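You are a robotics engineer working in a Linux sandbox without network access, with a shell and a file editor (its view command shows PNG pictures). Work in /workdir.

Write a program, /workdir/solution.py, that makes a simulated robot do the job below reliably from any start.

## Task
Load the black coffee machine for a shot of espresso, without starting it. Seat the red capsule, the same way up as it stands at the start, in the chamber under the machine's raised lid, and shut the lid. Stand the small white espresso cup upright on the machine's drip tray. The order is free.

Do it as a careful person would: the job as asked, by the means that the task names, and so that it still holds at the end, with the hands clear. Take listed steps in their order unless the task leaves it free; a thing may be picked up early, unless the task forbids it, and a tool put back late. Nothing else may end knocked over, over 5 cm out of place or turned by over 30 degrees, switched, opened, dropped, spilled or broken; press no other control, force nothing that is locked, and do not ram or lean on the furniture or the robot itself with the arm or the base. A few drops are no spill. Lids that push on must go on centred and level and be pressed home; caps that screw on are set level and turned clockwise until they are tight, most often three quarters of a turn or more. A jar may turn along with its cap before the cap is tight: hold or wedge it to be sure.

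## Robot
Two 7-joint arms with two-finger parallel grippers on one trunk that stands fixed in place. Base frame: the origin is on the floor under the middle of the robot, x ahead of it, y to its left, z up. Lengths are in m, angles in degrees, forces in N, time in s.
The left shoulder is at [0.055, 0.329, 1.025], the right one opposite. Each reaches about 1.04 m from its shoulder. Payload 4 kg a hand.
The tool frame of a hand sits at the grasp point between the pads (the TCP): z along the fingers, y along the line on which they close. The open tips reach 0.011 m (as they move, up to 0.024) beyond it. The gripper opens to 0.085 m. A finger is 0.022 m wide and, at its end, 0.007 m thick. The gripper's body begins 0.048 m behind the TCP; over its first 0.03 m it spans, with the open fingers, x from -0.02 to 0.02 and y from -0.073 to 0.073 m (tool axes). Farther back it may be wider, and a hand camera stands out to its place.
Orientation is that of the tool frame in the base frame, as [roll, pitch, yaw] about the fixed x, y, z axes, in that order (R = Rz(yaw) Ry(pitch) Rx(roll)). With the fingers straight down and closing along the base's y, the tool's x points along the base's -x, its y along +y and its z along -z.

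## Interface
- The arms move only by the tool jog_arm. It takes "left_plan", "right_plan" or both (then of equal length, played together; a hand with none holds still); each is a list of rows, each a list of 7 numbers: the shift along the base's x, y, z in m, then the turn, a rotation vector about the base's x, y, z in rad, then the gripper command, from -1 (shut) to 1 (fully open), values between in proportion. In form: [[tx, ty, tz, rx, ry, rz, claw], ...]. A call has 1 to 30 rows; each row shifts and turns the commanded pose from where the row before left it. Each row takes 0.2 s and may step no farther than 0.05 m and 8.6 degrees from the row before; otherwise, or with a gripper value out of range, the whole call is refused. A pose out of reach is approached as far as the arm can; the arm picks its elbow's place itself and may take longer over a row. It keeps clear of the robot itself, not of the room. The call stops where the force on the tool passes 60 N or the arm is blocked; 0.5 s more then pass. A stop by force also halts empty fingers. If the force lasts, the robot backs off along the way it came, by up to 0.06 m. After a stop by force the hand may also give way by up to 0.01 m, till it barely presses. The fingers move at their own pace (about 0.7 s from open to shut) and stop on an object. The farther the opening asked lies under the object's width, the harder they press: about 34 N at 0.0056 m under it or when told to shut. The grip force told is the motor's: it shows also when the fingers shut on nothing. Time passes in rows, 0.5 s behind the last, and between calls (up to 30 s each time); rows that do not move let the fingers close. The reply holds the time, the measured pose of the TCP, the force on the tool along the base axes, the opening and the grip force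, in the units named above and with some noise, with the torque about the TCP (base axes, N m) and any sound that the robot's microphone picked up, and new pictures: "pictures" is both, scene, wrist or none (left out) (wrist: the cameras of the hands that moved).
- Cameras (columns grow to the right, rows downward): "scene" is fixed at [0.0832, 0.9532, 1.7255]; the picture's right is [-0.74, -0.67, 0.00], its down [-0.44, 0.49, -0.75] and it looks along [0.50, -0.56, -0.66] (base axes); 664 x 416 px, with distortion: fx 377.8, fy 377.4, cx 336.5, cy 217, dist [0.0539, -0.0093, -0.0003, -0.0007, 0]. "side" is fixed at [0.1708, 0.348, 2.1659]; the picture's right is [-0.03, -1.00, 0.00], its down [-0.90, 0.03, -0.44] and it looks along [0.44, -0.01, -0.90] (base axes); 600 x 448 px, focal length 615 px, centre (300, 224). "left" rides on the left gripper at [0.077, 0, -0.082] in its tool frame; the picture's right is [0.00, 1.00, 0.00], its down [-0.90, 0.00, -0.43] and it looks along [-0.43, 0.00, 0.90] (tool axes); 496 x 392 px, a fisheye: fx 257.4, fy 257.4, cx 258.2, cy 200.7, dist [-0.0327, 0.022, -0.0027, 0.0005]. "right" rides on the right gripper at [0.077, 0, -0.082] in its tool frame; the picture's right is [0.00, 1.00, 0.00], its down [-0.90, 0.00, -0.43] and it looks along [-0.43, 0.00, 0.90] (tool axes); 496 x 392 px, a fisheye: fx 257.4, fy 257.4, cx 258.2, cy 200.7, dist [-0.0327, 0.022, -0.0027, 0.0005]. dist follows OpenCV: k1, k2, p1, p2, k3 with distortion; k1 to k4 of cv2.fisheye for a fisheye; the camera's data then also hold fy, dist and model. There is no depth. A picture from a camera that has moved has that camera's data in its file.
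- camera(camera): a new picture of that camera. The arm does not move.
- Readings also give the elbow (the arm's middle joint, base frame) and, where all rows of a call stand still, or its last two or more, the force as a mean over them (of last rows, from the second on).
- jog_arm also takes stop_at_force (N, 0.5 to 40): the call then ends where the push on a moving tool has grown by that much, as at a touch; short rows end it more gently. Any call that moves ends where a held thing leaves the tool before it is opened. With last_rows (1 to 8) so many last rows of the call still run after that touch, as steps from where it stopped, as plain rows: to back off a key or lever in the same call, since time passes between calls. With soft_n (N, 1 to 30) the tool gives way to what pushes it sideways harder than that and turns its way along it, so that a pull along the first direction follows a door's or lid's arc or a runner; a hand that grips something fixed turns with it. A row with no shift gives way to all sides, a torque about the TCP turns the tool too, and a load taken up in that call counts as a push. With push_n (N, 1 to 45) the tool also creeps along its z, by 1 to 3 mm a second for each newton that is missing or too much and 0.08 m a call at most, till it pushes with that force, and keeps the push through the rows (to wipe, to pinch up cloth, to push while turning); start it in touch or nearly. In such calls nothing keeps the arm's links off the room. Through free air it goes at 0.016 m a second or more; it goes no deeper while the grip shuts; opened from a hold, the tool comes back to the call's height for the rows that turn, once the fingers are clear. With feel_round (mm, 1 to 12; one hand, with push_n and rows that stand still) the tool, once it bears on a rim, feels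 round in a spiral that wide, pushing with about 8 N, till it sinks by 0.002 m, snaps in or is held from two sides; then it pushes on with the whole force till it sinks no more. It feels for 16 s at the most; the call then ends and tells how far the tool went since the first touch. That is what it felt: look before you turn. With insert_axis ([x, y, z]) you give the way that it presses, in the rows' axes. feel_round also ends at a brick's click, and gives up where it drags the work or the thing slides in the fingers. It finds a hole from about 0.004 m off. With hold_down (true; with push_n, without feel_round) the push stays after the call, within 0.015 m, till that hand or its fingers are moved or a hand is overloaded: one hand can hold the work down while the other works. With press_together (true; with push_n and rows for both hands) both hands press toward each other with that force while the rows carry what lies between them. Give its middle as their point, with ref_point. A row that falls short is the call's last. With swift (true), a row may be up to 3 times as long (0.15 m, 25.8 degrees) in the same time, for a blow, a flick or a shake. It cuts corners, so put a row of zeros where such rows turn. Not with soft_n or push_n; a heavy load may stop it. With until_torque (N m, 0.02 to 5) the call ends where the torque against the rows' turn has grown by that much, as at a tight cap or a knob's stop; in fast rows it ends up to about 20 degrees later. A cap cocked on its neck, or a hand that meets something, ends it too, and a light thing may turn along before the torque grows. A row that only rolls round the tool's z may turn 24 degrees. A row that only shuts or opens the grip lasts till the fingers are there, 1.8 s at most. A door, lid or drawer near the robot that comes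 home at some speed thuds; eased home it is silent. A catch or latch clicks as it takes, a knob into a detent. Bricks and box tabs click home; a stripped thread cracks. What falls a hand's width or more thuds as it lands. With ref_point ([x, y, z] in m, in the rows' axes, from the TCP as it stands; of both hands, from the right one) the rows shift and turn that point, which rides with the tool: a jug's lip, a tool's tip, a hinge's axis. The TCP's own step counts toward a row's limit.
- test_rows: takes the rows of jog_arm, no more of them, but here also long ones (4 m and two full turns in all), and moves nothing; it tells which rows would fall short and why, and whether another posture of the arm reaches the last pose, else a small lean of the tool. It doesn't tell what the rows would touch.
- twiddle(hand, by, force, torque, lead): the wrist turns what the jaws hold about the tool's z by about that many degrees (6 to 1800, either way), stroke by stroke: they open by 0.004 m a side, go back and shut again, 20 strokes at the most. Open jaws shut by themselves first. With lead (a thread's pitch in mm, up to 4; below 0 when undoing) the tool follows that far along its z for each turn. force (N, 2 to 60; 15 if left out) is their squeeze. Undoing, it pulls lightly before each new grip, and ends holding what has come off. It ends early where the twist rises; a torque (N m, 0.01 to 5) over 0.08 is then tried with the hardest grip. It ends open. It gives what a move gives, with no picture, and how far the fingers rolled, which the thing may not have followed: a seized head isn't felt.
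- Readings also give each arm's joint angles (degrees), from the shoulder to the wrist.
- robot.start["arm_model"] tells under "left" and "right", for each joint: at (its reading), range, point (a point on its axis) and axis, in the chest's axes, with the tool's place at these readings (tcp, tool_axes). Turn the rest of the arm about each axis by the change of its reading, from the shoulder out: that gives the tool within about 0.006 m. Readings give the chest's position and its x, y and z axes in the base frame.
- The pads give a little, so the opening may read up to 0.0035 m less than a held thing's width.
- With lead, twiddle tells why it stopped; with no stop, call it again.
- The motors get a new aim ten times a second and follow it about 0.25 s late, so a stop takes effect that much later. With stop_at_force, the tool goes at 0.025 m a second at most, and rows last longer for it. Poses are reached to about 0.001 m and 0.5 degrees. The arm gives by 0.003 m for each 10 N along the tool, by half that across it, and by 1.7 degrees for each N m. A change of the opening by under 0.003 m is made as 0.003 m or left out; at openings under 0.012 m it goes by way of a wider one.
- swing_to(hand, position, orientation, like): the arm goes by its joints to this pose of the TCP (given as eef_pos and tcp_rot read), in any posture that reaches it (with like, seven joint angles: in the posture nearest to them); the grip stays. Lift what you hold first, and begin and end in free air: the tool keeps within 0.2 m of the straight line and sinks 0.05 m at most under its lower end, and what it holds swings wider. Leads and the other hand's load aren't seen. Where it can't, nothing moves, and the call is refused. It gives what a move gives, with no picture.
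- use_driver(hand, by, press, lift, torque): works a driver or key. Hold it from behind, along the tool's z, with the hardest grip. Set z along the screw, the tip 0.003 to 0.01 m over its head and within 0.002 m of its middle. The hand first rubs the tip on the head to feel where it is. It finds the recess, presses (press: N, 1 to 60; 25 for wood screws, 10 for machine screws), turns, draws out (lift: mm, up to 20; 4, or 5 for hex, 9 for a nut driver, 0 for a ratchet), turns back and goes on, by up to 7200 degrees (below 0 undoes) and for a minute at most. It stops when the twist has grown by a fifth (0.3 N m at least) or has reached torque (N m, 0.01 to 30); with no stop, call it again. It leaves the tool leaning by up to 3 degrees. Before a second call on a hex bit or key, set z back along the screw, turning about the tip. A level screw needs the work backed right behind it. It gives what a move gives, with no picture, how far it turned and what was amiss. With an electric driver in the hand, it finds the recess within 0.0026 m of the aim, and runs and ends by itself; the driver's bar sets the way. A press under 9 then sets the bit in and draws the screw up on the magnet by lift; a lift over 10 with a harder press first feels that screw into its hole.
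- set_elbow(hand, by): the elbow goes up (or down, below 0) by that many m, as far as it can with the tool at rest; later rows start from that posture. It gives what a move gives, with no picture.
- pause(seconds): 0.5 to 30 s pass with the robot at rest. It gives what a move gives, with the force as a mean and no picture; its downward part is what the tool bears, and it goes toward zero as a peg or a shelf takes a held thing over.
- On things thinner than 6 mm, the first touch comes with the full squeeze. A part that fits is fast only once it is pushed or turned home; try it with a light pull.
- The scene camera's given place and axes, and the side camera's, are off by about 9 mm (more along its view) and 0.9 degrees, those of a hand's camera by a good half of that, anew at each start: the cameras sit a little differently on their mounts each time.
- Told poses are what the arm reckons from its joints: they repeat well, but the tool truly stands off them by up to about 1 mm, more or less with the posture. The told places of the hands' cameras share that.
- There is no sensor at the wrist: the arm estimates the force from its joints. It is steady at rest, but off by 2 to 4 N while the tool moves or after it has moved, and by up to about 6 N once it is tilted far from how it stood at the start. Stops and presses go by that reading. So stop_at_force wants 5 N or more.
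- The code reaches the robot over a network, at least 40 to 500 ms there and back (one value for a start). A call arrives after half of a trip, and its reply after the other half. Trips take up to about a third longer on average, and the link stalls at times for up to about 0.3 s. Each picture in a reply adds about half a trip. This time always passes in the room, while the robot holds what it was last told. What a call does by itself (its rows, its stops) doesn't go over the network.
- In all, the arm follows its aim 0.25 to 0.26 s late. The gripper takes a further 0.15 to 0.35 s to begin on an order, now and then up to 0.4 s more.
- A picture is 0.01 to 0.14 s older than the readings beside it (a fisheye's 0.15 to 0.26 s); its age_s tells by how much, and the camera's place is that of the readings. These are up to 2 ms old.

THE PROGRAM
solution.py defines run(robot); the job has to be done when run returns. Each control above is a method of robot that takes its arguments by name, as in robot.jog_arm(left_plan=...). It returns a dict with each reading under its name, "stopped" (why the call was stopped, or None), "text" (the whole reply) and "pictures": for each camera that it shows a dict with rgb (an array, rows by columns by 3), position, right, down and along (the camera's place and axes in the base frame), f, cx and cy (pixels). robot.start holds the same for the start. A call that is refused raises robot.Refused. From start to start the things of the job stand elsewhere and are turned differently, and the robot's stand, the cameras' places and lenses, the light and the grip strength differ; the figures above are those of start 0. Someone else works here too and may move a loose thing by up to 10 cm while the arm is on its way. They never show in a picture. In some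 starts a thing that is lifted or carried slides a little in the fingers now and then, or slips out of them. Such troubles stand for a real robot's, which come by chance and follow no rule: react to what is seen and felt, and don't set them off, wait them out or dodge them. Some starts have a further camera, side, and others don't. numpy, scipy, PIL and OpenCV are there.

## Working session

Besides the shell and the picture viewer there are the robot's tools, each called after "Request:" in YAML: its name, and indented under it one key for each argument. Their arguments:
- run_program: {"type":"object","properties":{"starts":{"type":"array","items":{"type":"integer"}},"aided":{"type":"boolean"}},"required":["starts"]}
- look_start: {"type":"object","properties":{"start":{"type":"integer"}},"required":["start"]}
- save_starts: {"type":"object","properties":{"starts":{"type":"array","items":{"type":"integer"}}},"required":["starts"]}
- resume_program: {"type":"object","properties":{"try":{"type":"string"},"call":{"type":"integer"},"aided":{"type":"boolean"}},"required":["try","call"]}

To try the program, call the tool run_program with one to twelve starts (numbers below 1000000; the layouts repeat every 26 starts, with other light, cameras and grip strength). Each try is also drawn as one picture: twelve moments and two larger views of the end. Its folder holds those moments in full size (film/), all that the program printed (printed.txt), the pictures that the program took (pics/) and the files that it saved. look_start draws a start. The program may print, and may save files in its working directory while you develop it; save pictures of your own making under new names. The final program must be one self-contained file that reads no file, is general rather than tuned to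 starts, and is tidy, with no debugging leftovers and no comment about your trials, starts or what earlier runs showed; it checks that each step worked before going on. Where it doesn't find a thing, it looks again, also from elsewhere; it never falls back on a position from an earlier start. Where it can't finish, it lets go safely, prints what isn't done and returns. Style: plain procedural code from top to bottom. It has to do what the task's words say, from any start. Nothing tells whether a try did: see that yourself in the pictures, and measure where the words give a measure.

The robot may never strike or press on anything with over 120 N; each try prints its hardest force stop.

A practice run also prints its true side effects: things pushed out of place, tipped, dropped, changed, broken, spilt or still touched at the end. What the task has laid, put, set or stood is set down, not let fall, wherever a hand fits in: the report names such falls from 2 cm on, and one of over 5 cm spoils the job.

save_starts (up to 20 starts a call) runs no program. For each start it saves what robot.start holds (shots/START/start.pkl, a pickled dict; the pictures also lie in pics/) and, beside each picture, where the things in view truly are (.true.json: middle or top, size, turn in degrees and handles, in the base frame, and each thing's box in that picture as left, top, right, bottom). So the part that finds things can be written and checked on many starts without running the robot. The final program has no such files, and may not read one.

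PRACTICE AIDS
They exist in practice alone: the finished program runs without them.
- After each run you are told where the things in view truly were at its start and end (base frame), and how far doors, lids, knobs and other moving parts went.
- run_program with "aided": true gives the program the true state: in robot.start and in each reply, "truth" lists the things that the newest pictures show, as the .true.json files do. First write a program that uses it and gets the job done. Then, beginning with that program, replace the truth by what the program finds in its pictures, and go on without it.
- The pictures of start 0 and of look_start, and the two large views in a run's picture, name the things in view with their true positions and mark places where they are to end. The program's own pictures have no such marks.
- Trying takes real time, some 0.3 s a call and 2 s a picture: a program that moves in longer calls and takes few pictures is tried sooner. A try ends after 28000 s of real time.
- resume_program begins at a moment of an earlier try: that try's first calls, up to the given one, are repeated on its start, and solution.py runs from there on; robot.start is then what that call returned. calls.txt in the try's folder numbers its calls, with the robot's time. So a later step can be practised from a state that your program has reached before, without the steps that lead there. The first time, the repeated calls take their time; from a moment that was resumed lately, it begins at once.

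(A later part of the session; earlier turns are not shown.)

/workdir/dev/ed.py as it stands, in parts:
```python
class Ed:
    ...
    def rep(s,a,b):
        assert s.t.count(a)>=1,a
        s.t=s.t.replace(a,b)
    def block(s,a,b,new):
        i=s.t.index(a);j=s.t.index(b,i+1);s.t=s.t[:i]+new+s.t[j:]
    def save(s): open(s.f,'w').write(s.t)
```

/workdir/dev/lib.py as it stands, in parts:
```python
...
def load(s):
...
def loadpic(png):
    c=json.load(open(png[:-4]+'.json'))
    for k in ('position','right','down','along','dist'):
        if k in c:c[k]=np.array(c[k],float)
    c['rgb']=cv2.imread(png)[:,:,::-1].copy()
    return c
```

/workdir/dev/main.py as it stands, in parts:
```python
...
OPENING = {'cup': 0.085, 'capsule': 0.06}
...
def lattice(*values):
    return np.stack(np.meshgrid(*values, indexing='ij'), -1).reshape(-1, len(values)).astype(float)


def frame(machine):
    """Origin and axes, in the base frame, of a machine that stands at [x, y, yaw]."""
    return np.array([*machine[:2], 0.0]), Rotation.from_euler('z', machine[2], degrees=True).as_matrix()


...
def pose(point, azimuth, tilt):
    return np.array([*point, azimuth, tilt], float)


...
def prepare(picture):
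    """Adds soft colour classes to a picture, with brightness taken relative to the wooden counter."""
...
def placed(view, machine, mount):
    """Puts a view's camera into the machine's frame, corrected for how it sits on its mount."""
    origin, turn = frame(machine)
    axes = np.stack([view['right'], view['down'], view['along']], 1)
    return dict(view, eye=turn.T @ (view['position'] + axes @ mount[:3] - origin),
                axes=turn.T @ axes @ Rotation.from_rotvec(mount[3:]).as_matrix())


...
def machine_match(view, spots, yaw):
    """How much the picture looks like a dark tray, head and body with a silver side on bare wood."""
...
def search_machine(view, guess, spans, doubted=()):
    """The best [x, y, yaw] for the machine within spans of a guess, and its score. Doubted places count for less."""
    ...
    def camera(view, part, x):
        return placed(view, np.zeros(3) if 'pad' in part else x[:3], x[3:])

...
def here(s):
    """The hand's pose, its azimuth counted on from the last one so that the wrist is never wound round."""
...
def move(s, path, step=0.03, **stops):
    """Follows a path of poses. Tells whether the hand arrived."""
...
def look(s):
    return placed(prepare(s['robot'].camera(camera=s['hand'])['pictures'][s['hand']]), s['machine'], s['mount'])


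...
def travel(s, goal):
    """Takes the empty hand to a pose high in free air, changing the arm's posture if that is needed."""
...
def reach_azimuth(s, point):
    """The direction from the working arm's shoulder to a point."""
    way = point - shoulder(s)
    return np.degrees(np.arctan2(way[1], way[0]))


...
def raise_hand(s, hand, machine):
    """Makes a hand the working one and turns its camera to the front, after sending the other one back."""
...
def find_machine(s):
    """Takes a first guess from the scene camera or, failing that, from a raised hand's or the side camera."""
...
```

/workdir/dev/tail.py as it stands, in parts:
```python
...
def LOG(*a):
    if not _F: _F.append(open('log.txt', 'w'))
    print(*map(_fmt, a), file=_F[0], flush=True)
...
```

View /workdir/runs/043_start276/film.png

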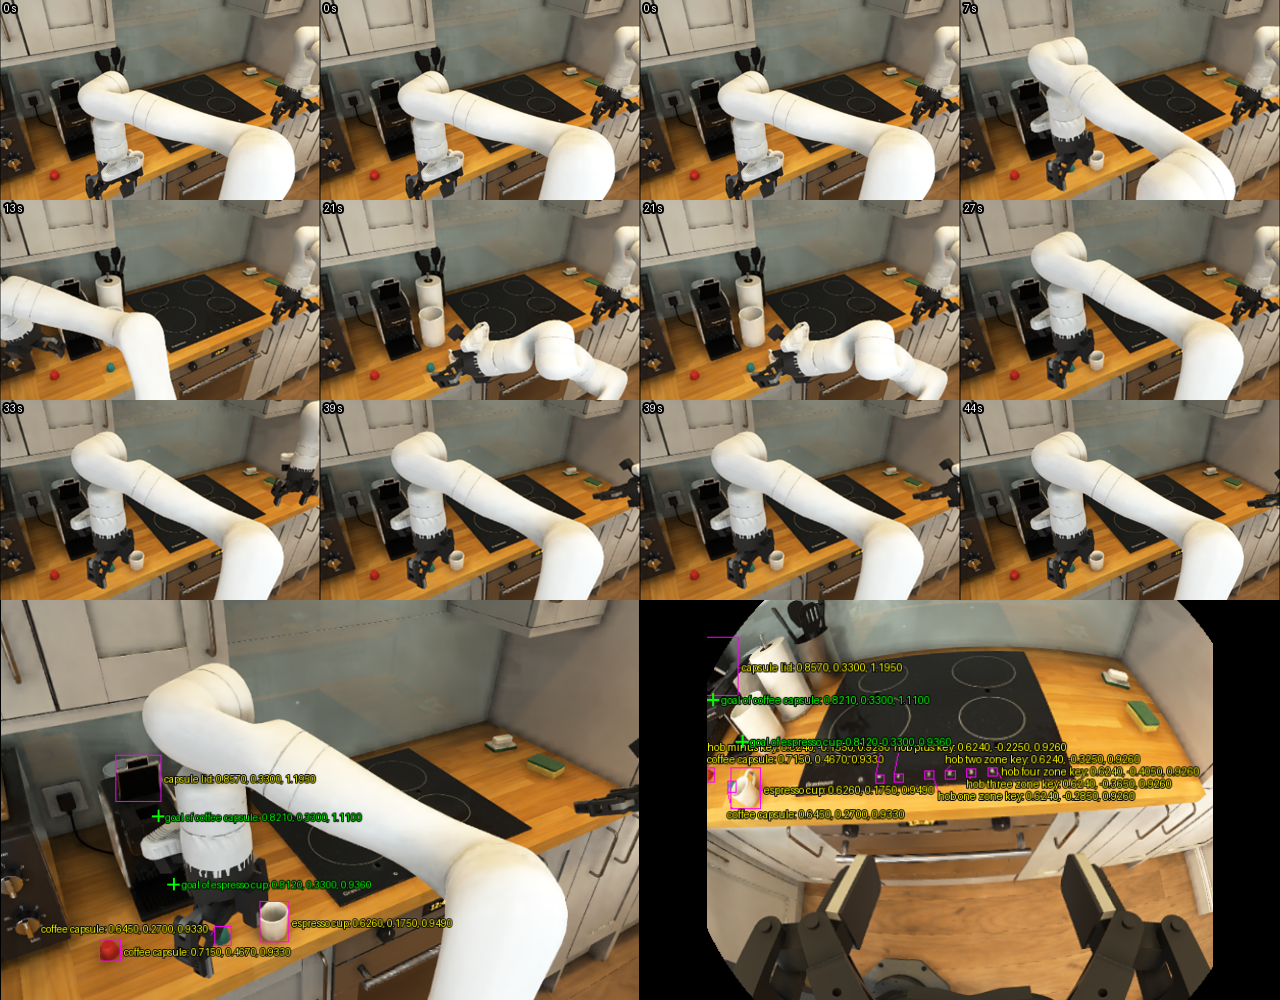

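```bash
cd /workdir && cat runs/043_start276/calls.txt; ls runs/043_start276/pics; ls dev; cat dev/build.sh
```

```text
1 0.1 s camera
2 7.4 s jog_arm
3 10.6 s jog_arm
4 13.3 s jog_arm
5 14.4 s jog_arm
6 17.1 s jog_arm
7 17.2 s camera
8 20.7 s jog_arm
9 23.4 s jog_arm
10 23.5 s camera
11 26.6 s jog_arm
12 32.5 s jog_arm
13 35.8 s jog_arm
14 39.0 s jog_arm
15 39.2 s camera
16 42.1 s jog_arm
17 43.3 s jog_arm
18 43.5 s camera
19 44.0 s camera
000_left.json
000_left.png
000_right.json
000_right.png
000_scene.json
000_scene.png
000_side.json
000_side.png
001_scene.json
001_scene.png
009_left.json
009_left.png
013_left.json
013_left.png
021_right.json
021_right.png
024_right.json
024_right.png
025_side.json
025_side.png
aided.py
ba.py
build.sh
c4.pkl
d.sh
data.py
ed.py
final_v034.py
final_v042.py
fits.pkl
guesses.pkl
hand.py
hand2.py
l.sh
lg.sh
lib.py
m0.png
m1.png
m2.png
main.py
main_v022.py
main_v027.py
main_v034.py
main_v042.py
mk.py
mont.py
s0.png
s1.png
s2.png
seated_sheet.py
summ.py
summ2.py
t1.py
t10.py
t11.py
t12.py
t13.py
t14.py
t15.py
t16.py
t17.py
t18.py
t19.py
t2.py
t20.pkl
t20.py
t21.py
t22.py
t23.py
t24.py
t25.pkl
t25.py
t26.py
t27.py
t3.py
t4.py
t5.py
t6.py
t7.py
t8.py
t9.py
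tail.py
v.py
wire.py
x1.py
x2.py
x3.py
x4.py
x5.py
x6.py
x7.py
z.png
z2.py
zoom.py
#!/bin/bash
cd /workdir
if [ "$1" = final ]; then grep -v '^ *LOG(' dev/main.py > solution.py; else cat dev/main.py dev/tail.py $@ > solution.py; fi
python3 -m py_compile solution.py && wc -l solution.py
```

```bash
cd /workdir && cat dev/lib.py | head -80; cat dev/mont.py; cat dev/tail.py; python3 - <<'EOF'
from PIL import Image, ImageDraw
d='runs/043_start276/pics/'
names=['001_scene','009_left','013_left','021_right','024_right','025_side']
W,H=664,448
im=Image.new('RGB',(W*3,H*2))
for i,n in enumerate(names):
    t=Image.open(d+n+'.png').convert('RGB'); ImageDraw.Draw(t).text((4,4),n,fill='yellow'); im.paste(t,((i%3)*W,(i//3)*H))
im.save('dev/z.png')
EOF
```

```text
import pickle,json,glob,numpy as np,cv2
def load(s):
    d=pickle.load(open(f'/workdir/shots/{s}/start.pkl','rb'))
    T={}
    for f in glob.glob(f'/workdir/shots/{s}/pics/*.true.json'):
        for t in json.load(open(f))['things']:
            T[(t['name'],tuple(t.get('centre',t.get('top'))))]=t
    ch=[t for k,t in T.items() if k[0]=='capsule chamber'][0]
    a=np.radians(ch['yaw']);R=np.array([[np.cos(a),-np.sin(a),0],[np.sin(a),np.cos(a),0],[0,0,1]]);o=np.array(ch['top'][:2]+[0])
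    return d,T,R,o
def project(c,P):
    P=np.atleast_2d(np.asarray(P,float))-np.asarray(c['position'])
    X=P@np.asarray(c['right']);Y=P@np.asarray(c['down']);Z=P@np.asarray(c['along'])
    k=c.get('dist',np.zeros(5))
    if c.get('model')=='fisheye':
        r=np.hypot(X,Y)+1e-12;t=np.arctan2(r,Z);t2=t*t
        s=t*(1+t2*(k[0]+t2*(k[1]+t2*(k[2]+t2*k[3]))))/r
        u,v=X*s,Y*s
    else:
        x,y=X/Z,Y/Z;r2=x*x+y*y;s=1+r2*(k[0]+r2*(k[1]+r2*k[4]))
        u=x*s+2*k[2]*x*y+k[3]*(r2+2*x*x);v=y*s+k[2]*(r2+2*y*y)+2*k[3]*x*y
    return np.stack([c['cx']+c['f']*u,c['cy']+c.get('fy',c['f'])*v],-1)
def rays(c,uv):
    uv=np.atleast_2d(np.asarray(uv,float)).reshape(-1,1,2)
    K=np.array([[c['f'],0,c['cx']],[0,c.get('fy',c['f']),c['cy']],[0,0,1.]])
    k=np.asarray(c.get('dist',np.zeros(5)),float)
    if c.get('model')=='fisheye': n=cv2.fisheye.undistortPoints(uv,K,k)
    else: n=cv2.undistortPoints(uv,K,k)
    n=n.reshape(-1,2)
    d=n[:,:1]*np.asarray(c['right'])+n[:,1:]*np.asarray(c['down'])+np.asarray(c['along'])
    return d/np.linalg.norm(d,axis=1,keepdims=True)
def loadpic(png):
    c=json.load(open(png[:-4]+'.json'))
    for k in ('position','right','down','along','dist'):
        if k in c:c[k]=np.array(c[k],float)
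    c['rgb']=cv2.imread(png)[:,:,::-1].copy()
    return c
import sys,cv2,numpy as np
def mont(ims,cols,out):
    H=max(i.shape[0] for i in ims);W=max(i.shape[1] for i in ims)
    ims=[cv2.copyMakeBorder(i,0,H-i.shape[0],0,W-i.shape[1],0) for i in ims]
    while len(ims)%cols: ims.append(ims[0]*0)
    cv2.imwrite(out,np.vstack([np.hstack(ims[i:i+cols]) for i in range(0,len(ims),cols)]))
if __name__=='__main__':
    cols=int(sys.argv[1]);sc=float(sys.argv[2]);g=float(sys.argv[3]);ims=[]
    for f in sys.argv[4:]:
        im=cv2.imread(f);im=(255*(im/255.)**g).astype(np.uint8)
        im=cv2.resize(im,None,fx=sc,fy=sc,interpolation=cv2.INTER_CUBIC if sc>1 else cv2.INTER_AREA)
        cv2.putText(im,f.split('/')[-1][:-4],(3,14),0,.5,(0,255,255),1);ims.append(im)
    mont(ims,cols,'/workdir/dev/z.png')


# ---- development logging
import pickle
np.set_printoptions(suppress=True, linewidth=250)
_F = []
def _fmt(x):
    if isinstance(x, np.ndarray): return str(np.round(x, 4).tolist()).replace(' ', '')
    if isinstance(x, (float, np.floating)): return str(round(float(x), 4))
    if isinstance(x, dict): return '{' + ' '.join(f'{k}={_fmt(v)}' for k, v in x.items()) + '}'
    if isinstance(x, (list, tuple)): return '(' + ' '.join(map(_fmt, x)) + ')'
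    return str(x)
def LOG(*a):
    if not _F: _F.append(open('log.txt', 'w'))
    print(*map(_fmt, a), file=_F[0], flush=True)
_move, _grip, _look, _reach = move, grip, look, reachable
_pics = []
def move(s, path, *a, **k):
    ok = _move(s, path, *a, **k); r = s['reading']; h = s['hand']
    LOG('  move', ok, np.round(path[-1], 3), 'err', np.round((here(s) - path[-1]) * [1e3, 1e3, 1e3, 1, 1], 1), str(r['stopped'] or '')[15:70], np.array(r[h + '_joint angles']).astype(int), r[h + '_ft_force'], r[h + '_finger_gap'], r['time_s'], r.get('heard') or '')
    return ok
def grip(s, o):
    _grip(s, o); r = s['reading']; LOG('  grip', o, r[s['hand'] + '_finger_gap'], r[s['hand'] + '_finger_force'], r.get('heard') or '')
def reachable(s, path):
    ok = _reach(s, path)
    if not ok: LOG('  unreachable', path[-1])
    return ok
def look(s):
    import sys
    r = s['robot'].camera(camera=s['hand']); pic = r['pictures'][s['hand']]
    o, M = frame(s['machine']); out = []
    for t in r.get('truth', []):
        if t['name'] in ('coffee capsule', 'espresso cup', 'capsule chamber'):
            p = M.T @ (np.array(t.get('centre', t.get('top'))) - o)
            if t['name'] == 'espresso cup': p = p - .0195 * heading(t['yaw'] - s['machine'][2]) - [0, 0, .029]
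            if t['name'] == 'coffee capsule':
                p = p - [0, 0, .013]
                if np.linalg.norm(p[:2] - [-.176, -.06]) < .01: continue
            out.append((t['name'].split()[1], p, round(wrap(t['yaw'] - s['machine'][2])), t.get('tilt')))
    tag = sys._getframe(1).f_code.co_name
    LOG('  look', len(_pics), tag, *out)
    _pics.append(dict(tag=tag, pic=pic, machine=s['machine'], mount=s['mount'], truth=out, here=here(s), hand=s['hand'], reading={k: v for k, v in s['reading'].items() if k not in ('pictures', 'truth')}))
    return placed(prepare(pic), s['machine'], s['mount'])
_run = run
def run(robot):
    try: _run(robot)
    finally: pickle.dump(_pics, open('pics.pkl', 'wb'))
```

View /workdir/dev/z.png

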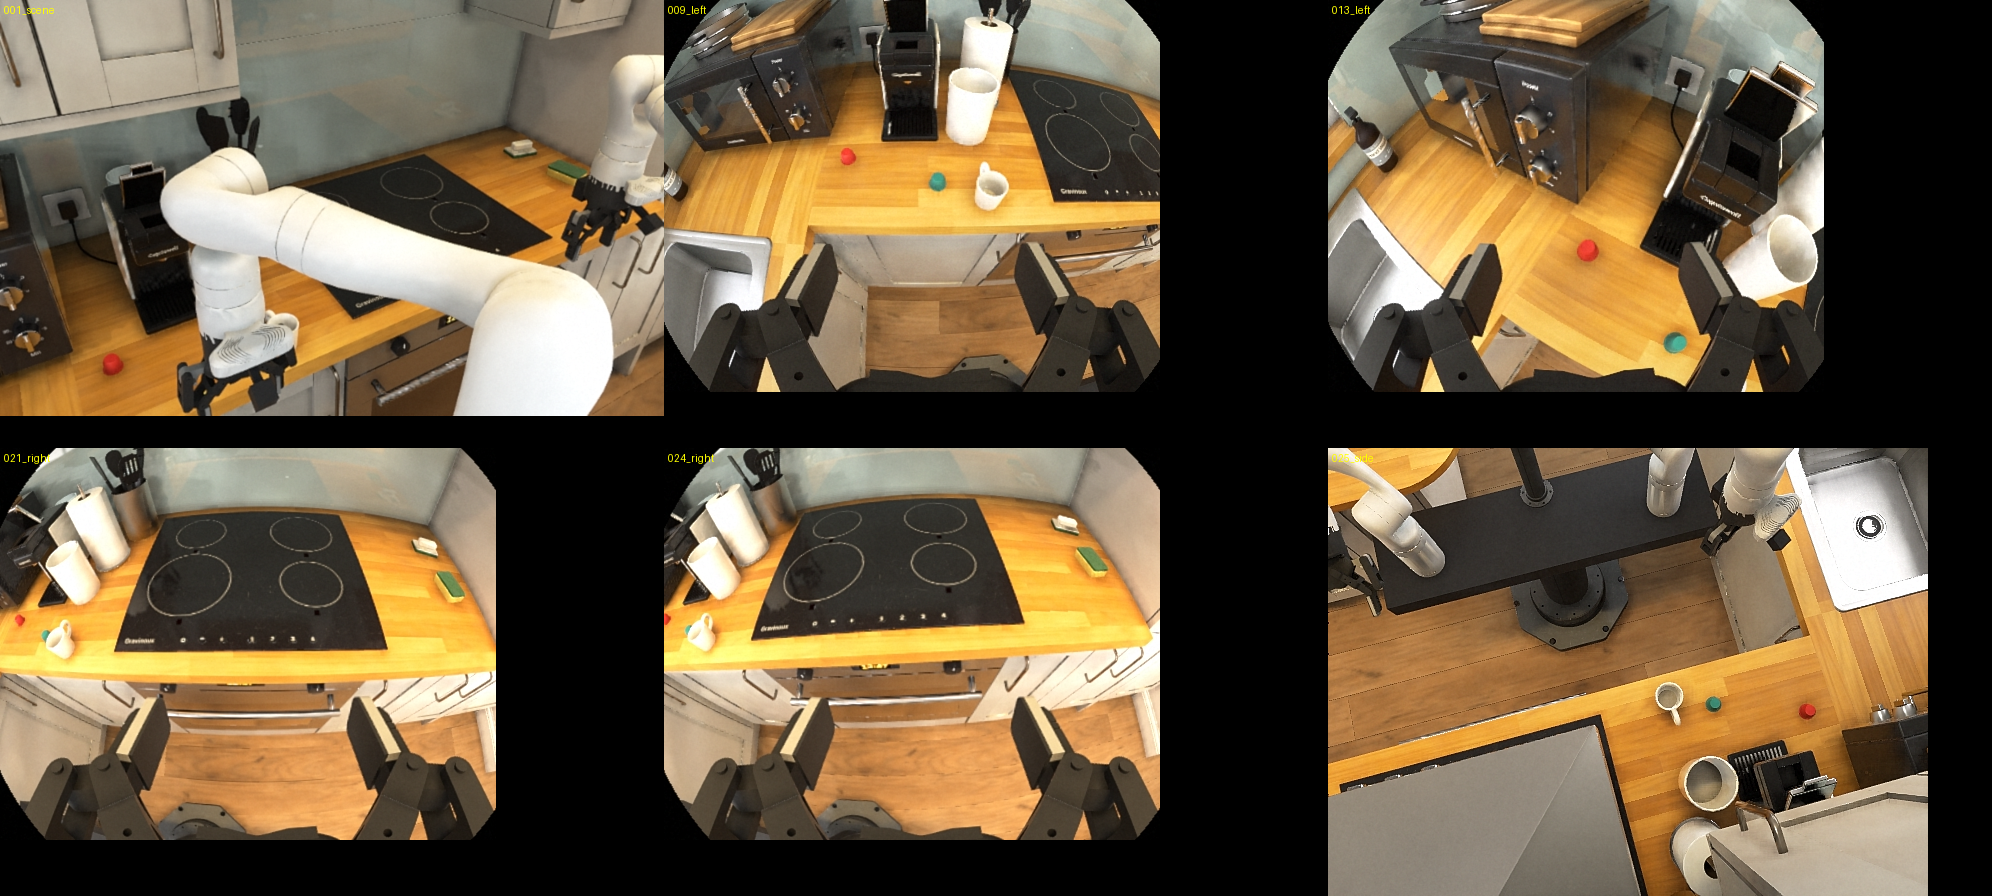

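```bash
cd /workdir && cat > dev/t28.py <<'EOF'
import sys; sys.path.insert(0,'dev')
import numpy as np, time
np.set_printoptions(suppress=True, precision=3, linewidth=200)
import lib, solution as S
d='runs/043_start276/pics/'
dou=[]
for n in ['001_scene','009_left','013_left','021_right','024_right','025_side']:
    p=lib.loadpic(d+n+'.png'); v=S.prepare(p)
    t=time.time()
    g,sc=S.search_machine(v,[0.72,0,0],[0.42,0.9,80])
    g2,sc2=S.search_machine(v,[0.821,0.33,0],[0.01,0.01,4])
    print(n,'cam',p['position'],p['along'],'best',g,round(sc,3),'true',g2,round(sc2,3),round(time.time()-t,1))
EOF
PYTHONPATH=. python3 dev/t28.py; ls shots | wc -l; ls shots | sort -n | tr '\n' ' '
```

```text
100
0 1 2 3 4 5 6 7 8 9 10 11 12 13 14 15 16 17 18 19 20 21 22 23 24 25 26 27 28 29 30 31 32 33 34 35 36 37 38 39 214 500 501 502 503 504 505 506 507 508 509 510 511 512 513 514 515 516 517 518 519 520 521 522 523 524 525 526 527 528 529 530 531 532 533 534 535 536 537 538 539 540 541 542 543 544 545 546 547 548 549 550 551 552 553 554 555 556 557 558 Traceback (most recent call last):
  File "/workdir/dev/t28.py", line 4, in <module>
    import lib, solution as S
  File "/workdir/dev/lib.py", line 1, in <module>
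    import pickle,json,glob,numpy as np,cv2
ModuleNotFoundError: No module named 'cv2'
```

```bash
cd /workdir && echo $PYTHONPATH; sed -i "s#sys.path.insert(0,'dev')#sys.path[:0]=['/workdir/dev','/workdir']#" dev/t28.py && python3 dev/t28.py
```

```text
001_scene cam [-0.069  0.463  1.704] [ 0.713 -0.413 -0.567] best [  0.809   0.361 -77.05 ] 0.236 true [ 0.82   0.364 -8.41 ] 0.013 1.3
009_left cam [0.357 0.298 1.359] [ 0.494 -0.    -0.87 ] best [0.824 0.329 2.654] 0.7 true [0.824 0.329 2.21 ] 0.7 1.5
013_left cam [0.599 0.398 1.33 ] [ 0.428  0.246 -0.87 ] best [ 0.874  0.596 60.874] 0.252 true [0.828 0.327 2.212] 0.047 1.2
021_right cam [ 0.357 -0.301  1.359] [ 0.494  0.003 -0.869] best [ 0.808  0.332 -2.   ] 0.211 true [ 0.809  0.332 -2.   ] 0.203 1.3
024_right cam [ 0.327 -0.35   1.329] [ 0.489 -0.026 -0.872] best [ 0.651 -0.38  -1.164] 0.129 true [0.804 0.33  6.106] 0.019 1.3
025_side cam [0.727 0.047 2.124] [-0.165  0.044 -0.985] best [ 0.832  0.36  76.502] 0.159 true [  0.827   0.325 -12.852] 0.126 1.3
```

Request:
save_starts:
  starts: [600,601,602,603,604,605,606,607,608,609,610,611,612,613,614,615,616,617,618,619]

```text
shots/600: start.pkl, pics/000_scene.true.json, pics/000_right.true.json, pics/000_left.true.json, pics/000_side.true.json
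shots/601: start.pkl, pics/000_scene.true.json, pics/000_right.true.json, pics/000_left.true.json, pics/000_side.true.json
shots/602: start.pkl, pics/000_scene.true.json, pics/000_right.true.json, pics/000_left.true.json, pics/000_side.true.json
shots/603: start.pkl, pics/000_scene.true.json, pics/000_right.true.json, pics/000_left.true.json, pics/000_side.true.json
shots/604: start.pkl, pics/000_scene.true.json, pics/000_right.true.json, pics/000_left.true.json, pics/000_side.true.json
shots/605: start.pkl, pics/000_scene.true.json, pics/000_right.true.json, pics/000_left.true.json, pics/000_side.true.json
shots/606: start.pkl, pics/000_scene.true.json, pics/000_right.true.json, pics/000_left.true.json, pics/000_side.true.json
shots/607: start.pkl, pics/000_scene.true.json, pics/000_right.true.json, pics/000_left.true.json, pics/000_side.true.json
shots/608: start.pkl, pics/000_scene.true.json, pics/000_right.true.json, pics/000_left.true.json, pics/000_side.true.json
shots/609: start.pkl, pics/000_scene.true.json, pics/000_right.true.json, pics/000_left.true.json, pics/000_side.true.json
shots/610: start.pkl, pics/000_scene.true.json, pics/000_right.true.json, pics/000_left.true.json, pics/000_side.true.json
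shots/611: start.pkl, pics/000_scene.true.json, pics/000_right.true.json, pics/000_left.true.json, pics/000_side.true.json
shots/612: start.pkl, pics/000_scene.true.json, pics/000_right.true.json, pics/000_left.true.json, pics/000_side.true.json
shots/613: start.pkl, pics/000_scene.true.json, pics/000_right.true.json, pics/000_left.true.json, pics/000_side.true.json
shots/614: start.pkl, pics/000_scene.true.json, pics/000_right.true.json, pics/000_left.true.json, pics/000_side.true.json
shots/615: start.pkl, pics/000_scene.true.json, pics/000_right.true.json, pics/000_left.true.json, pics/000_side.true.json
shots/616: start.pkl, pics/000_scene.true.json, pics/000_right.true.json, pics/000_left.true.json, pics/000_side.true.json
shots/617: start.pkl, pics/000_scene.true.json, pics/000_right.true.json, pics/000_left.true.json, pics/000_side.true.json
shots/618: start.pkl, pics/000_scene.true.json, pics/000_right.true.json, pics/000_left.true.json, pics/000_side.true.json
shots/619: start.pkl, pics/000_scene.true.json, pics/000_right.true.json, pics/000_left.true.json, pics/000_side.true.json
```

```bash
cd /workdir && nproc && grep -n "LOG(" dev/main.py | head -40 && ls runs | wc -l && cat dev/d.sh dev/l.sh dev/lg.sh
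```

```text
2
374:    LOG('cup', cup, [round(fit[1], 2) for fit in rated])
414:    LOG('capsule', best, [round(f[0], 2) for f in fits[:2]], max(f[0] for f in fits[2:]))
429:    LOG('seated', best)
439:        LOG(kind, spots[score.argmax()], score.max())
629:        LOG('unflipped', joints, s['reading'][s['hand'] + '_joint angles'])
677:    LOG('confirm', s['machine'], score)
687:        LOG('machine', fit, agree, len(jobs))
710:        LOG('guess', camera, guess, score)
814:        LOG('plan', name, before, job and (job['grasp'], job['goal'], job['last']))
917:    LOG('held capsule', foot - expected, agree)
926:    LOG('mouth', fit[:3] - s['machine'], agree)
1032:    LOG('held cup', foot - expected, agree)
1068:    LOG('lid', here(s)[2] - latched[2], s['click'])
152
cd /workdir; for r in $(ls runs | tail -$1); do echo $r; grep '^DROP\|^unfl\|unreach\|^plan\|move False' runs/$r/log.txt | grep -v 'True)$\|DROP seen\|changed by' | sed -E 's/(\.[0-9]{3})[0-9]/\1/g; s/place=|lean=|azimuth=//g; s/from \[.*\] ->/->/' | cut -c1-135| uniq -c -w 13 | cut -c5- ; done
#!/bin/bash
# l.sh run from to
sed -E 's/ \(chamber[^)]*\)//; s/ \(cup[^)]*\)//; s/err (\[[^]]*\])/e\1/; s/\(left hand\): |\(right hand\): //' /workdir/runs/$1/log.txt | grep -v '^white\|^teal\|^machine\|^confirm\|^guess' | sed -n "${2:-1},${3:-999}p" | cut -c1-${W:-190}
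#!/bin/bash
sed -E 's/ +/ /g; s/\[ /[/g; s/ \]/]/g; s/([0-9])0*e\+00/\1/g' "$@" | grep -v '^right_\|^left_\|^chest\|^time_s\|^right joints\|^left joints'
```

```bash
cd /workdir && cat > dev/t29.py <<'EOF'
"""scene/side: score of the right guess against the best wrong one, over the saved starts"""
import sys; sys.path[:0]=['/workdir/dev','/workdir']
import numpy as np, os, pickle
from multiprocessing import Pool
import lib, solution as S
def maps(view):
    view=S.placed(view,np.zeros(3),np.zeros(6))
    xs,ys,yaws=[at+np.arange(-span,span+step/2,step) for at,span,step in zip([0.72,0,0],[0.42,0.9,80],[0.01,0.01,8])]
    spots=S.lattice(xs,ys,[0])
    return spots,yaws,np.array([S.machine_match(view,spots,y) for y in yaws])
def one(n):
    d,T,R,o=lib.load(n); yaw=np.degrees(np.arctan2(R[1,0],R[0,0])); out={}
    for cam in ('scene','side'):
        if cam not in d['pictures']: continue
        spots,yaws,sc=maps(S.prepare(d['pictures'][cam]))
        ok=(np.linalg.norm(spots-o,axis=1)<0.08)[None]&(np.abs(yaws-yaw)<20)[:,None]
        i,j=np.unravel_index((sc*~ok).argmax(),sc.shape)
        out[cam]=(sc[ok].max(),sc[i,j],*(spots[j,:2]-o[:2]),yaws[i]-yaw)
    return n,(*o[:2],yaw),out
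if __name__=='__main__':
    ns=sorted(int(x) for x in os.listdir('shots'))
    res=Pool(2).map(one,ns); pickle.dump(res,open('dev/t29.pkl','wb'))
    for cam in ('scene','side'):
        r=[(o[cam],n) for n,_,o in res if cam in o]
        t=np.array([x[0][0] for x in r]); f=np.array([x[0][1] for x in r])
        print(cam,len(r),'true pct',np.percentile(t,[0,2,5,10,25,50]).round(2),'false pct',np.percentile(f,[50,75,90,95,100]).round(2),'wrong',(f>t).sum())
        for x,n in sorted(r,key=lambda x:x[0][0]-x[0][1])[:12]: print('  ',n,np.round(x,2))
    print(sorted({tuple(np.round(m,2)) for _,m,_ in res}))
EOF
time python3 dev/t29.py
```

```text
scene 120 true pct [0.03 0.24 0.35 0.44 0.61 0.7 ] false pct [0.29 0.46 0.58 0.62 0.69] wrong 4
   524 [0.03 0.54 0.06 0.25 8.  ]
   214 [ 0.24  0.58 -0.    0.26  8.  ]
   550 [ 0.55  0.62 -0.    0.25 16.  ]
   36 [0.46 0.47 0.06 0.29 8.  ]
   10 [  0.25   0.24  -0.15  -0.39 -56.  ]
   614 [ 1.8e-01  1.3e-01 -0.0e+00  2.0e-02 -2.4e+01]
   523 [0.7  0.62 0.05 0.29 8.  ]
   615 [0.65 0.57 0.04 0.26 8.  ]
   5 [ 0.67  0.57  0.2   0.17 13.  ]
   530 [  0.35   0.24  -0.14  -0.4  -56.  ]
   513 [ 0.69  0.58 -0.04  0.29 16.  ]
   556 [  0.34   0.23  -0.13  -0.36 -56.  ]
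side 120 true pct [0.   0.04 0.08 0.17 0.44 0.67] false pct [0.28 0.33 0.36 0.38 0.48] wrong 13
   27 [  0.09   0.29  -0.39  -0.18 -19.  ]
   546 [ 0.08  0.23 -0.15 -0.38 -8.  ]
   542 [ 2.0e-02  1.5e-01 -0.0e+00  2.7e-01  2.4e+01]
   503 [0.   0.11 0.03 0.28 0.  ]
   558 [0.04 0.14 0.03 0.25 0.  ]
   607 [8.0e-02 1.6e-01 2.0e-02 2.4e-01 8.0e+01]
   526 [ 0.11  0.19 -0.17 -0.37  0.  ]
   614 [0.04 0.1  0.02 0.26 8.  ]
   519 [1.4e-01 1.7e-01 1.0e-02 2.6e-01 1.6e+01]
   32 [ 0.12  0.15  0.03  0.27 16.  ]
   552 [3.0e-01 3.3e-01 4.0e-02 2.4e-01 7.2e+01]
   532 [1.7e-01 1.7e-01 3.0e-02 2.5e-01 8.0e+01]
[(np.float64(0.78), np.float64(-0.38), np.float64(-45.0)), (np.float64(0.81), np.float64(-0.35), np.float64(-45.0)), (np.float64(0.82), np.float64(0.28), np.float64(0.0)), (np.float64(0.82), np.float64(0.33), np.float64(0.0)), (np.float64(0.82), np.float64(0.38), np.float64(0.0)), (np.float64(0.82), np.float64(0.43), np.float64(0.0)), (np.float64(0.85), np.float64(-0.45), np.float64(-45.0)), (np.float64(0.85), np.float64(-0.31), np.float64(-45.0))]
real	1m43.681s
user	3m17.166s
sys	0m5.847s
```

```bash
cd /workdir && cp dev/main.py dev/main_v043.py && sed -n 655,720p dev/main.py && cat dev/ed.py && python3 - <<'EOF'
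import pickle,glob,numpy as np
np.set_printoptions(precision=2,suppress=True)
L=[];R=[]
for f in glob.glob('/workdir/shots/*/start.pkl'):
    d=pickle.load(open(f,'rb')); L.append(d['left_eef_pos']);R.append(d['right_eef_pos'])
print(np.unique(np.round(L,2),axis=0),np.unique(np.round(R,2),axis=0))
print(d['arm_model']['left']['point'][1], d['chest position'])
EOF
```

```text
# ---------------------------------------------------------------- step 1: the machine

def raise_hand(s, hand, machine):
    """Makes a hand the working one and turns its camera to the front, after sending the other one back."""
    if s['hand'] not in (None, hand):
        origin, turn = frame(s['machine'])
        rest = turn.T @ (s['robot'].start[s['hand'] + '_eef_pos'] - origin)
        move(s, [pose([*rest[:2], 1.21], here(s)[3], 0)])
    s.update(hand=hand, machine=np.array(machine, float), mount=np.zeros(6))
    s['front'] = 0.45 * reach_azimuth(s, np.zeros(3))
    q = here(s)
    return move(s, [pose([*q[:2], 1.2], (q[3] + s['front']) / 2, q[4]), pose([*q[:2], 1.21], s['front'], q[4])])


def measure_machine(s, guess):
    """Looks at the machine with the nearer hand, and fits its place and the camera's mount together."""
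    hand = 'left' if guess[1] > 0 else 'right'
    if not (raise_hand(s, hand, guess) and travel(s, pose([-0.3, 0, 1.22], s['front'], 55))):
        return False
    view = look(s)
    s['machine'], score = search_machine(view, guess, [0.11, 0.11, 16])
    LOG('confirm', s['machine'], score)
    if score < 0.1:
        return False
    jobs = []
    for turn in (-15, 10, None):
        point, axes = tool(s)
        in_tool = dict(view, position=axes.T @ (view['position'] - point),
                       **{key: axes.T @ view[key] for key in ('right', 'down', 'along')})
        jobs += [(view, 'mouth'), (view, 'tray'), (in_tool, 'left pad'), (in_tool, 'right pad')]
        fit, agree = fit_edges(jobs, np.r_[s['machine'], np.zeros(6)], np.r_[0.05, 0.05, 20, MOUNT_SPREAD], 18)
        LOG('machine', fit, agree, len(jobs))
        if agree < 19 * len(jobs):
            return False
        s['machine'], s['mount'] = fit[:3], fit[3:]
        s['front'] = 0.45 * reach_azimuth(s, np.zeros(3))
        if turn is not None:
            if not move(s, [pose(1.19 * UP - 0.12 * heading(s['front'] + turn), s['front'] + turn, 60)]):
                return False
            view = look(s)
    return True


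def find_machine(s):
    """Takes a first guess from the scene camera or, failing that, from a raised hand's or the side camera."""
    robot, doubted = s['robot'], []
    for camera in ('scene', 'left', 'right', 'side'):
        if camera not in robot.start['pictures']:
            continue
        if camera in ('left', 'right'):
            raise_hand(s, camera, [0, 0, 0])
            move(s, [pose([0.38, 0.3 if camera == 'left' else -0.3, 1.25], 0, 55)])
        view = prepare(robot.camera(camera=camera)['pictures'][camera])
        guess, score = search_machine(view, [0.72, 0, 0], [0.42, 0.9, 80], doubted)
        LOG('guess', camera, guess, score)
        if score > 0.12:
            if measure_machine(s, guess):
                return True
            doubted.append(guess)
    return False


# ---------------------------------------------------------------- picking up

def look_for(s, name):
class Ed:
    def __init__(s,f='/workdir/dev/main.py'): s.f=f; s.t=open(f).read()
    def rep(s,a,b):
        assert s.t.count(a)>=1,a
        s.t=s.t.replace(a,b)
    def block(s,a,b,new):
        i=s.t.index(a);j=s.t.index(b,i+1);s.t=s.t[:i]+new+s.t[j:]
    def save(s): open(s.f,'w').write(s.t)
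[[0.16 0.65 1.13]
 [0.16 0.66 1.13]
 [0.17 0.65 1.13]
 [0.17 0.66 1.13]
 [0.18 0.65 1.13]
 [0.2  0.64 1.13]
 [0.21 0.64 1.13]
 [0.37 0.33 1.13]
 [0.37 0.34 1.13]] [[ 0.37 -0.34  1.13]
 [ 0.37 -0.33  1.13]
 [ 0.5  -0.34  1.13]]
[0.065, 0.328, 0.0] [0.0001, 0.0, 1.0248]
```

```bash
cd /workdir && cat > dev/e44.py <<'EOF'
import sys; sys.path.insert(0,'/workdir/dev')
from ed import Ed
e=Ed()
e.block("def raise_hand(s, hand, machine):", "    view = look(s)\n    s['machine'], score = search_machine", '''def approach(s, machine):
    """Takes the nearer hand high before a supposed machine, its camera to the front. The other hand goes back first."""
    hand, last = 'left' if machine[1] > 0 else 'right', s['hand']
    if last not in (None, hand):
        origin, turn = frame(s['machine'])
        rest = turn.T @ (s['robot'].start[last + '_eef_pos'] - origin)
        move(s, [pose([*rest[:2], 1.21], here(s)[3], 0)])
    s.update(hand=hand, machine=np.array(machine, float), mount=np.zeros(6))
    s['front'] = 0.45 * reach_azimuth(s, np.zeros(3))
    q = here(s)
    raised = [pose([*q[:2], 1.2], (q[3] + s['front']) / 2, q[4]), pose([*q[:2], 1.21], s['front'], q[4])]
    return (hand == last or move(s, raised)) and travel(s, pose([-0.3, 0, 1.22], s['front'], 55))


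def measure_machine(s, guess):
    """Looks at the machine from near by, and fits its place and the camera's mount together."""
    if not approach(s, guess):
        return False
''')
e.block("def find_machine(s):", "# ---------------------------------------------------------------- picking up", '''def find_machine(s):
    """The hands look from before the counter, first on the side where the scene camera seems to show the machine."""
    guess, _ = search_machine(prepare(s['robot'].camera(camera='scene')['pictures']['scene']), *WITHIN_REACH)
    side, doubted = 1 if guess[1] > 0 else -1, []
    for y, yaw in ((0.33, 0), (0.15, -20), (-0.33, 0), (-0.15, 20)):
        if not approach(s, [0.75, side * y, side * yaw]):
            continue
        guess, score = search_machine(look(s), *WITHIN_REACH, doubted)
        LOG('guess', s['hand'], guess, score)
        if score > 0.4:
            if measure_machine(s, guess):
                return True
            doubted.append(guess)
    return False


''')
e.rep("MOUNT_SPREAD = np.array(", "WITHIN_REACH = [0.72, 0, 0], [0.42, 0.9, 80]  # Where the machine is sought: middle and span of x, y and yaw.\nMOUNT_SPREAD = np.array(")
e.save()
EOF
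python3 dev/e44.py
cat > dev/x8.py <<'EOF'


def _x8(robot):
    wrists = {hand: robot.start['arm_model'][hand] for hand in ('left', 'right')}
    s = dict(robot=robot, reading=robot.start, hand=None, opening=OPENING['cup'], click=False, lost=False,
             posture=None, failed=[], neighbours=[], cup=None, capsule=None,
             azimuth={hand: 180 * np.sign(arm['at'][6] * arm['axis'][6][2]) for hand, arm in wrists.items()})
    guess, _ = search_machine(prepare(s['robot'].camera(camera='scene')['pictures']['scene']), *WITHIN_REACH)
    side = 1 if guess[1] > 0 else -1
    for y, yaw in ((0.33, 0), (0.15, -20), (-0.33, 0), (-0.15, 20)):
        if approach(s, [0.75, side * y, side * yaw]):
            look(s)
        else:
            print('no lookout', y, yaw)
_run = _x8
EOF
bash dev/build.sh dev/x8.py; python3 - <<'EOF'
import pickle,numpy as np
for n,m,o in pickle.load(open('/workdir/dev/t29.pkl','rb')):
    if n<26: print(n,np.round(m,2),np.round(o['scene'][:2],2))
EOF
```

```text
1181 solution.py
0 [0.82 0.43 0.  ] [0.68 0.29]
1 [  0.85  -0.45 -45.  ] [0.76 0.39]
2 [0.82 0.43 0.  ] [0.81 0.26]
3 [0.82 0.43 0.  ] [0.83 0.67]
4 [0.82 0.33 0.  ] [0.71 0.23]
5 [  0.85  -0.31 -45.  ] [0.67 0.57]
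6 [0.82 0.38 0.  ] [0.7  0.26]
7 [0.82 0.43 0.  ] [0.42 0.26]
8 [  0.85  -0.31 -45.  ] [0.62 0.17]
9 [0.82 0.38 0.  ] [0.87 0.52]
10 [0.82 0.28 0.  ] [0.25 0.24]
11 [  0.81  -0.35 -45.  ] [0.47 0.2 ]
12 [0.82 0.28 0.  ] [0.58 0.21]
13 [  0.85  -0.31 -45.  ] [0.54 0.16]
14 [  0.85  -0.31 -45.  ] [0.58 0.33]
15 [  0.78  -0.38 -45.  ] [0.83 0.6 ]
16 [0.82 0.33 0.  ] [0.7  0.23]
17 [0.82 0.38 0.  ] [0.85 0.3 ]
18 [  0.81  -0.35 -45.  ] [0.59 0.16]
19 [0.82 0.38 0.  ] [0.61 0.24]
20 [  0.81  -0.35 -45.  ] [0.64 0.25]
21 [0.82 0.28 0.  ] [0.99 0.66]
22 [0.82 0.28 0.  ] [0.88 0.44]
23 [  0.85  -0.31 -45.  ] [0.79 0.27]
24 [0.82 0.38 0.  ] [0.61 0.2 ]
25 [0.82 0.28 0.  ] [0.83 0.63]
```

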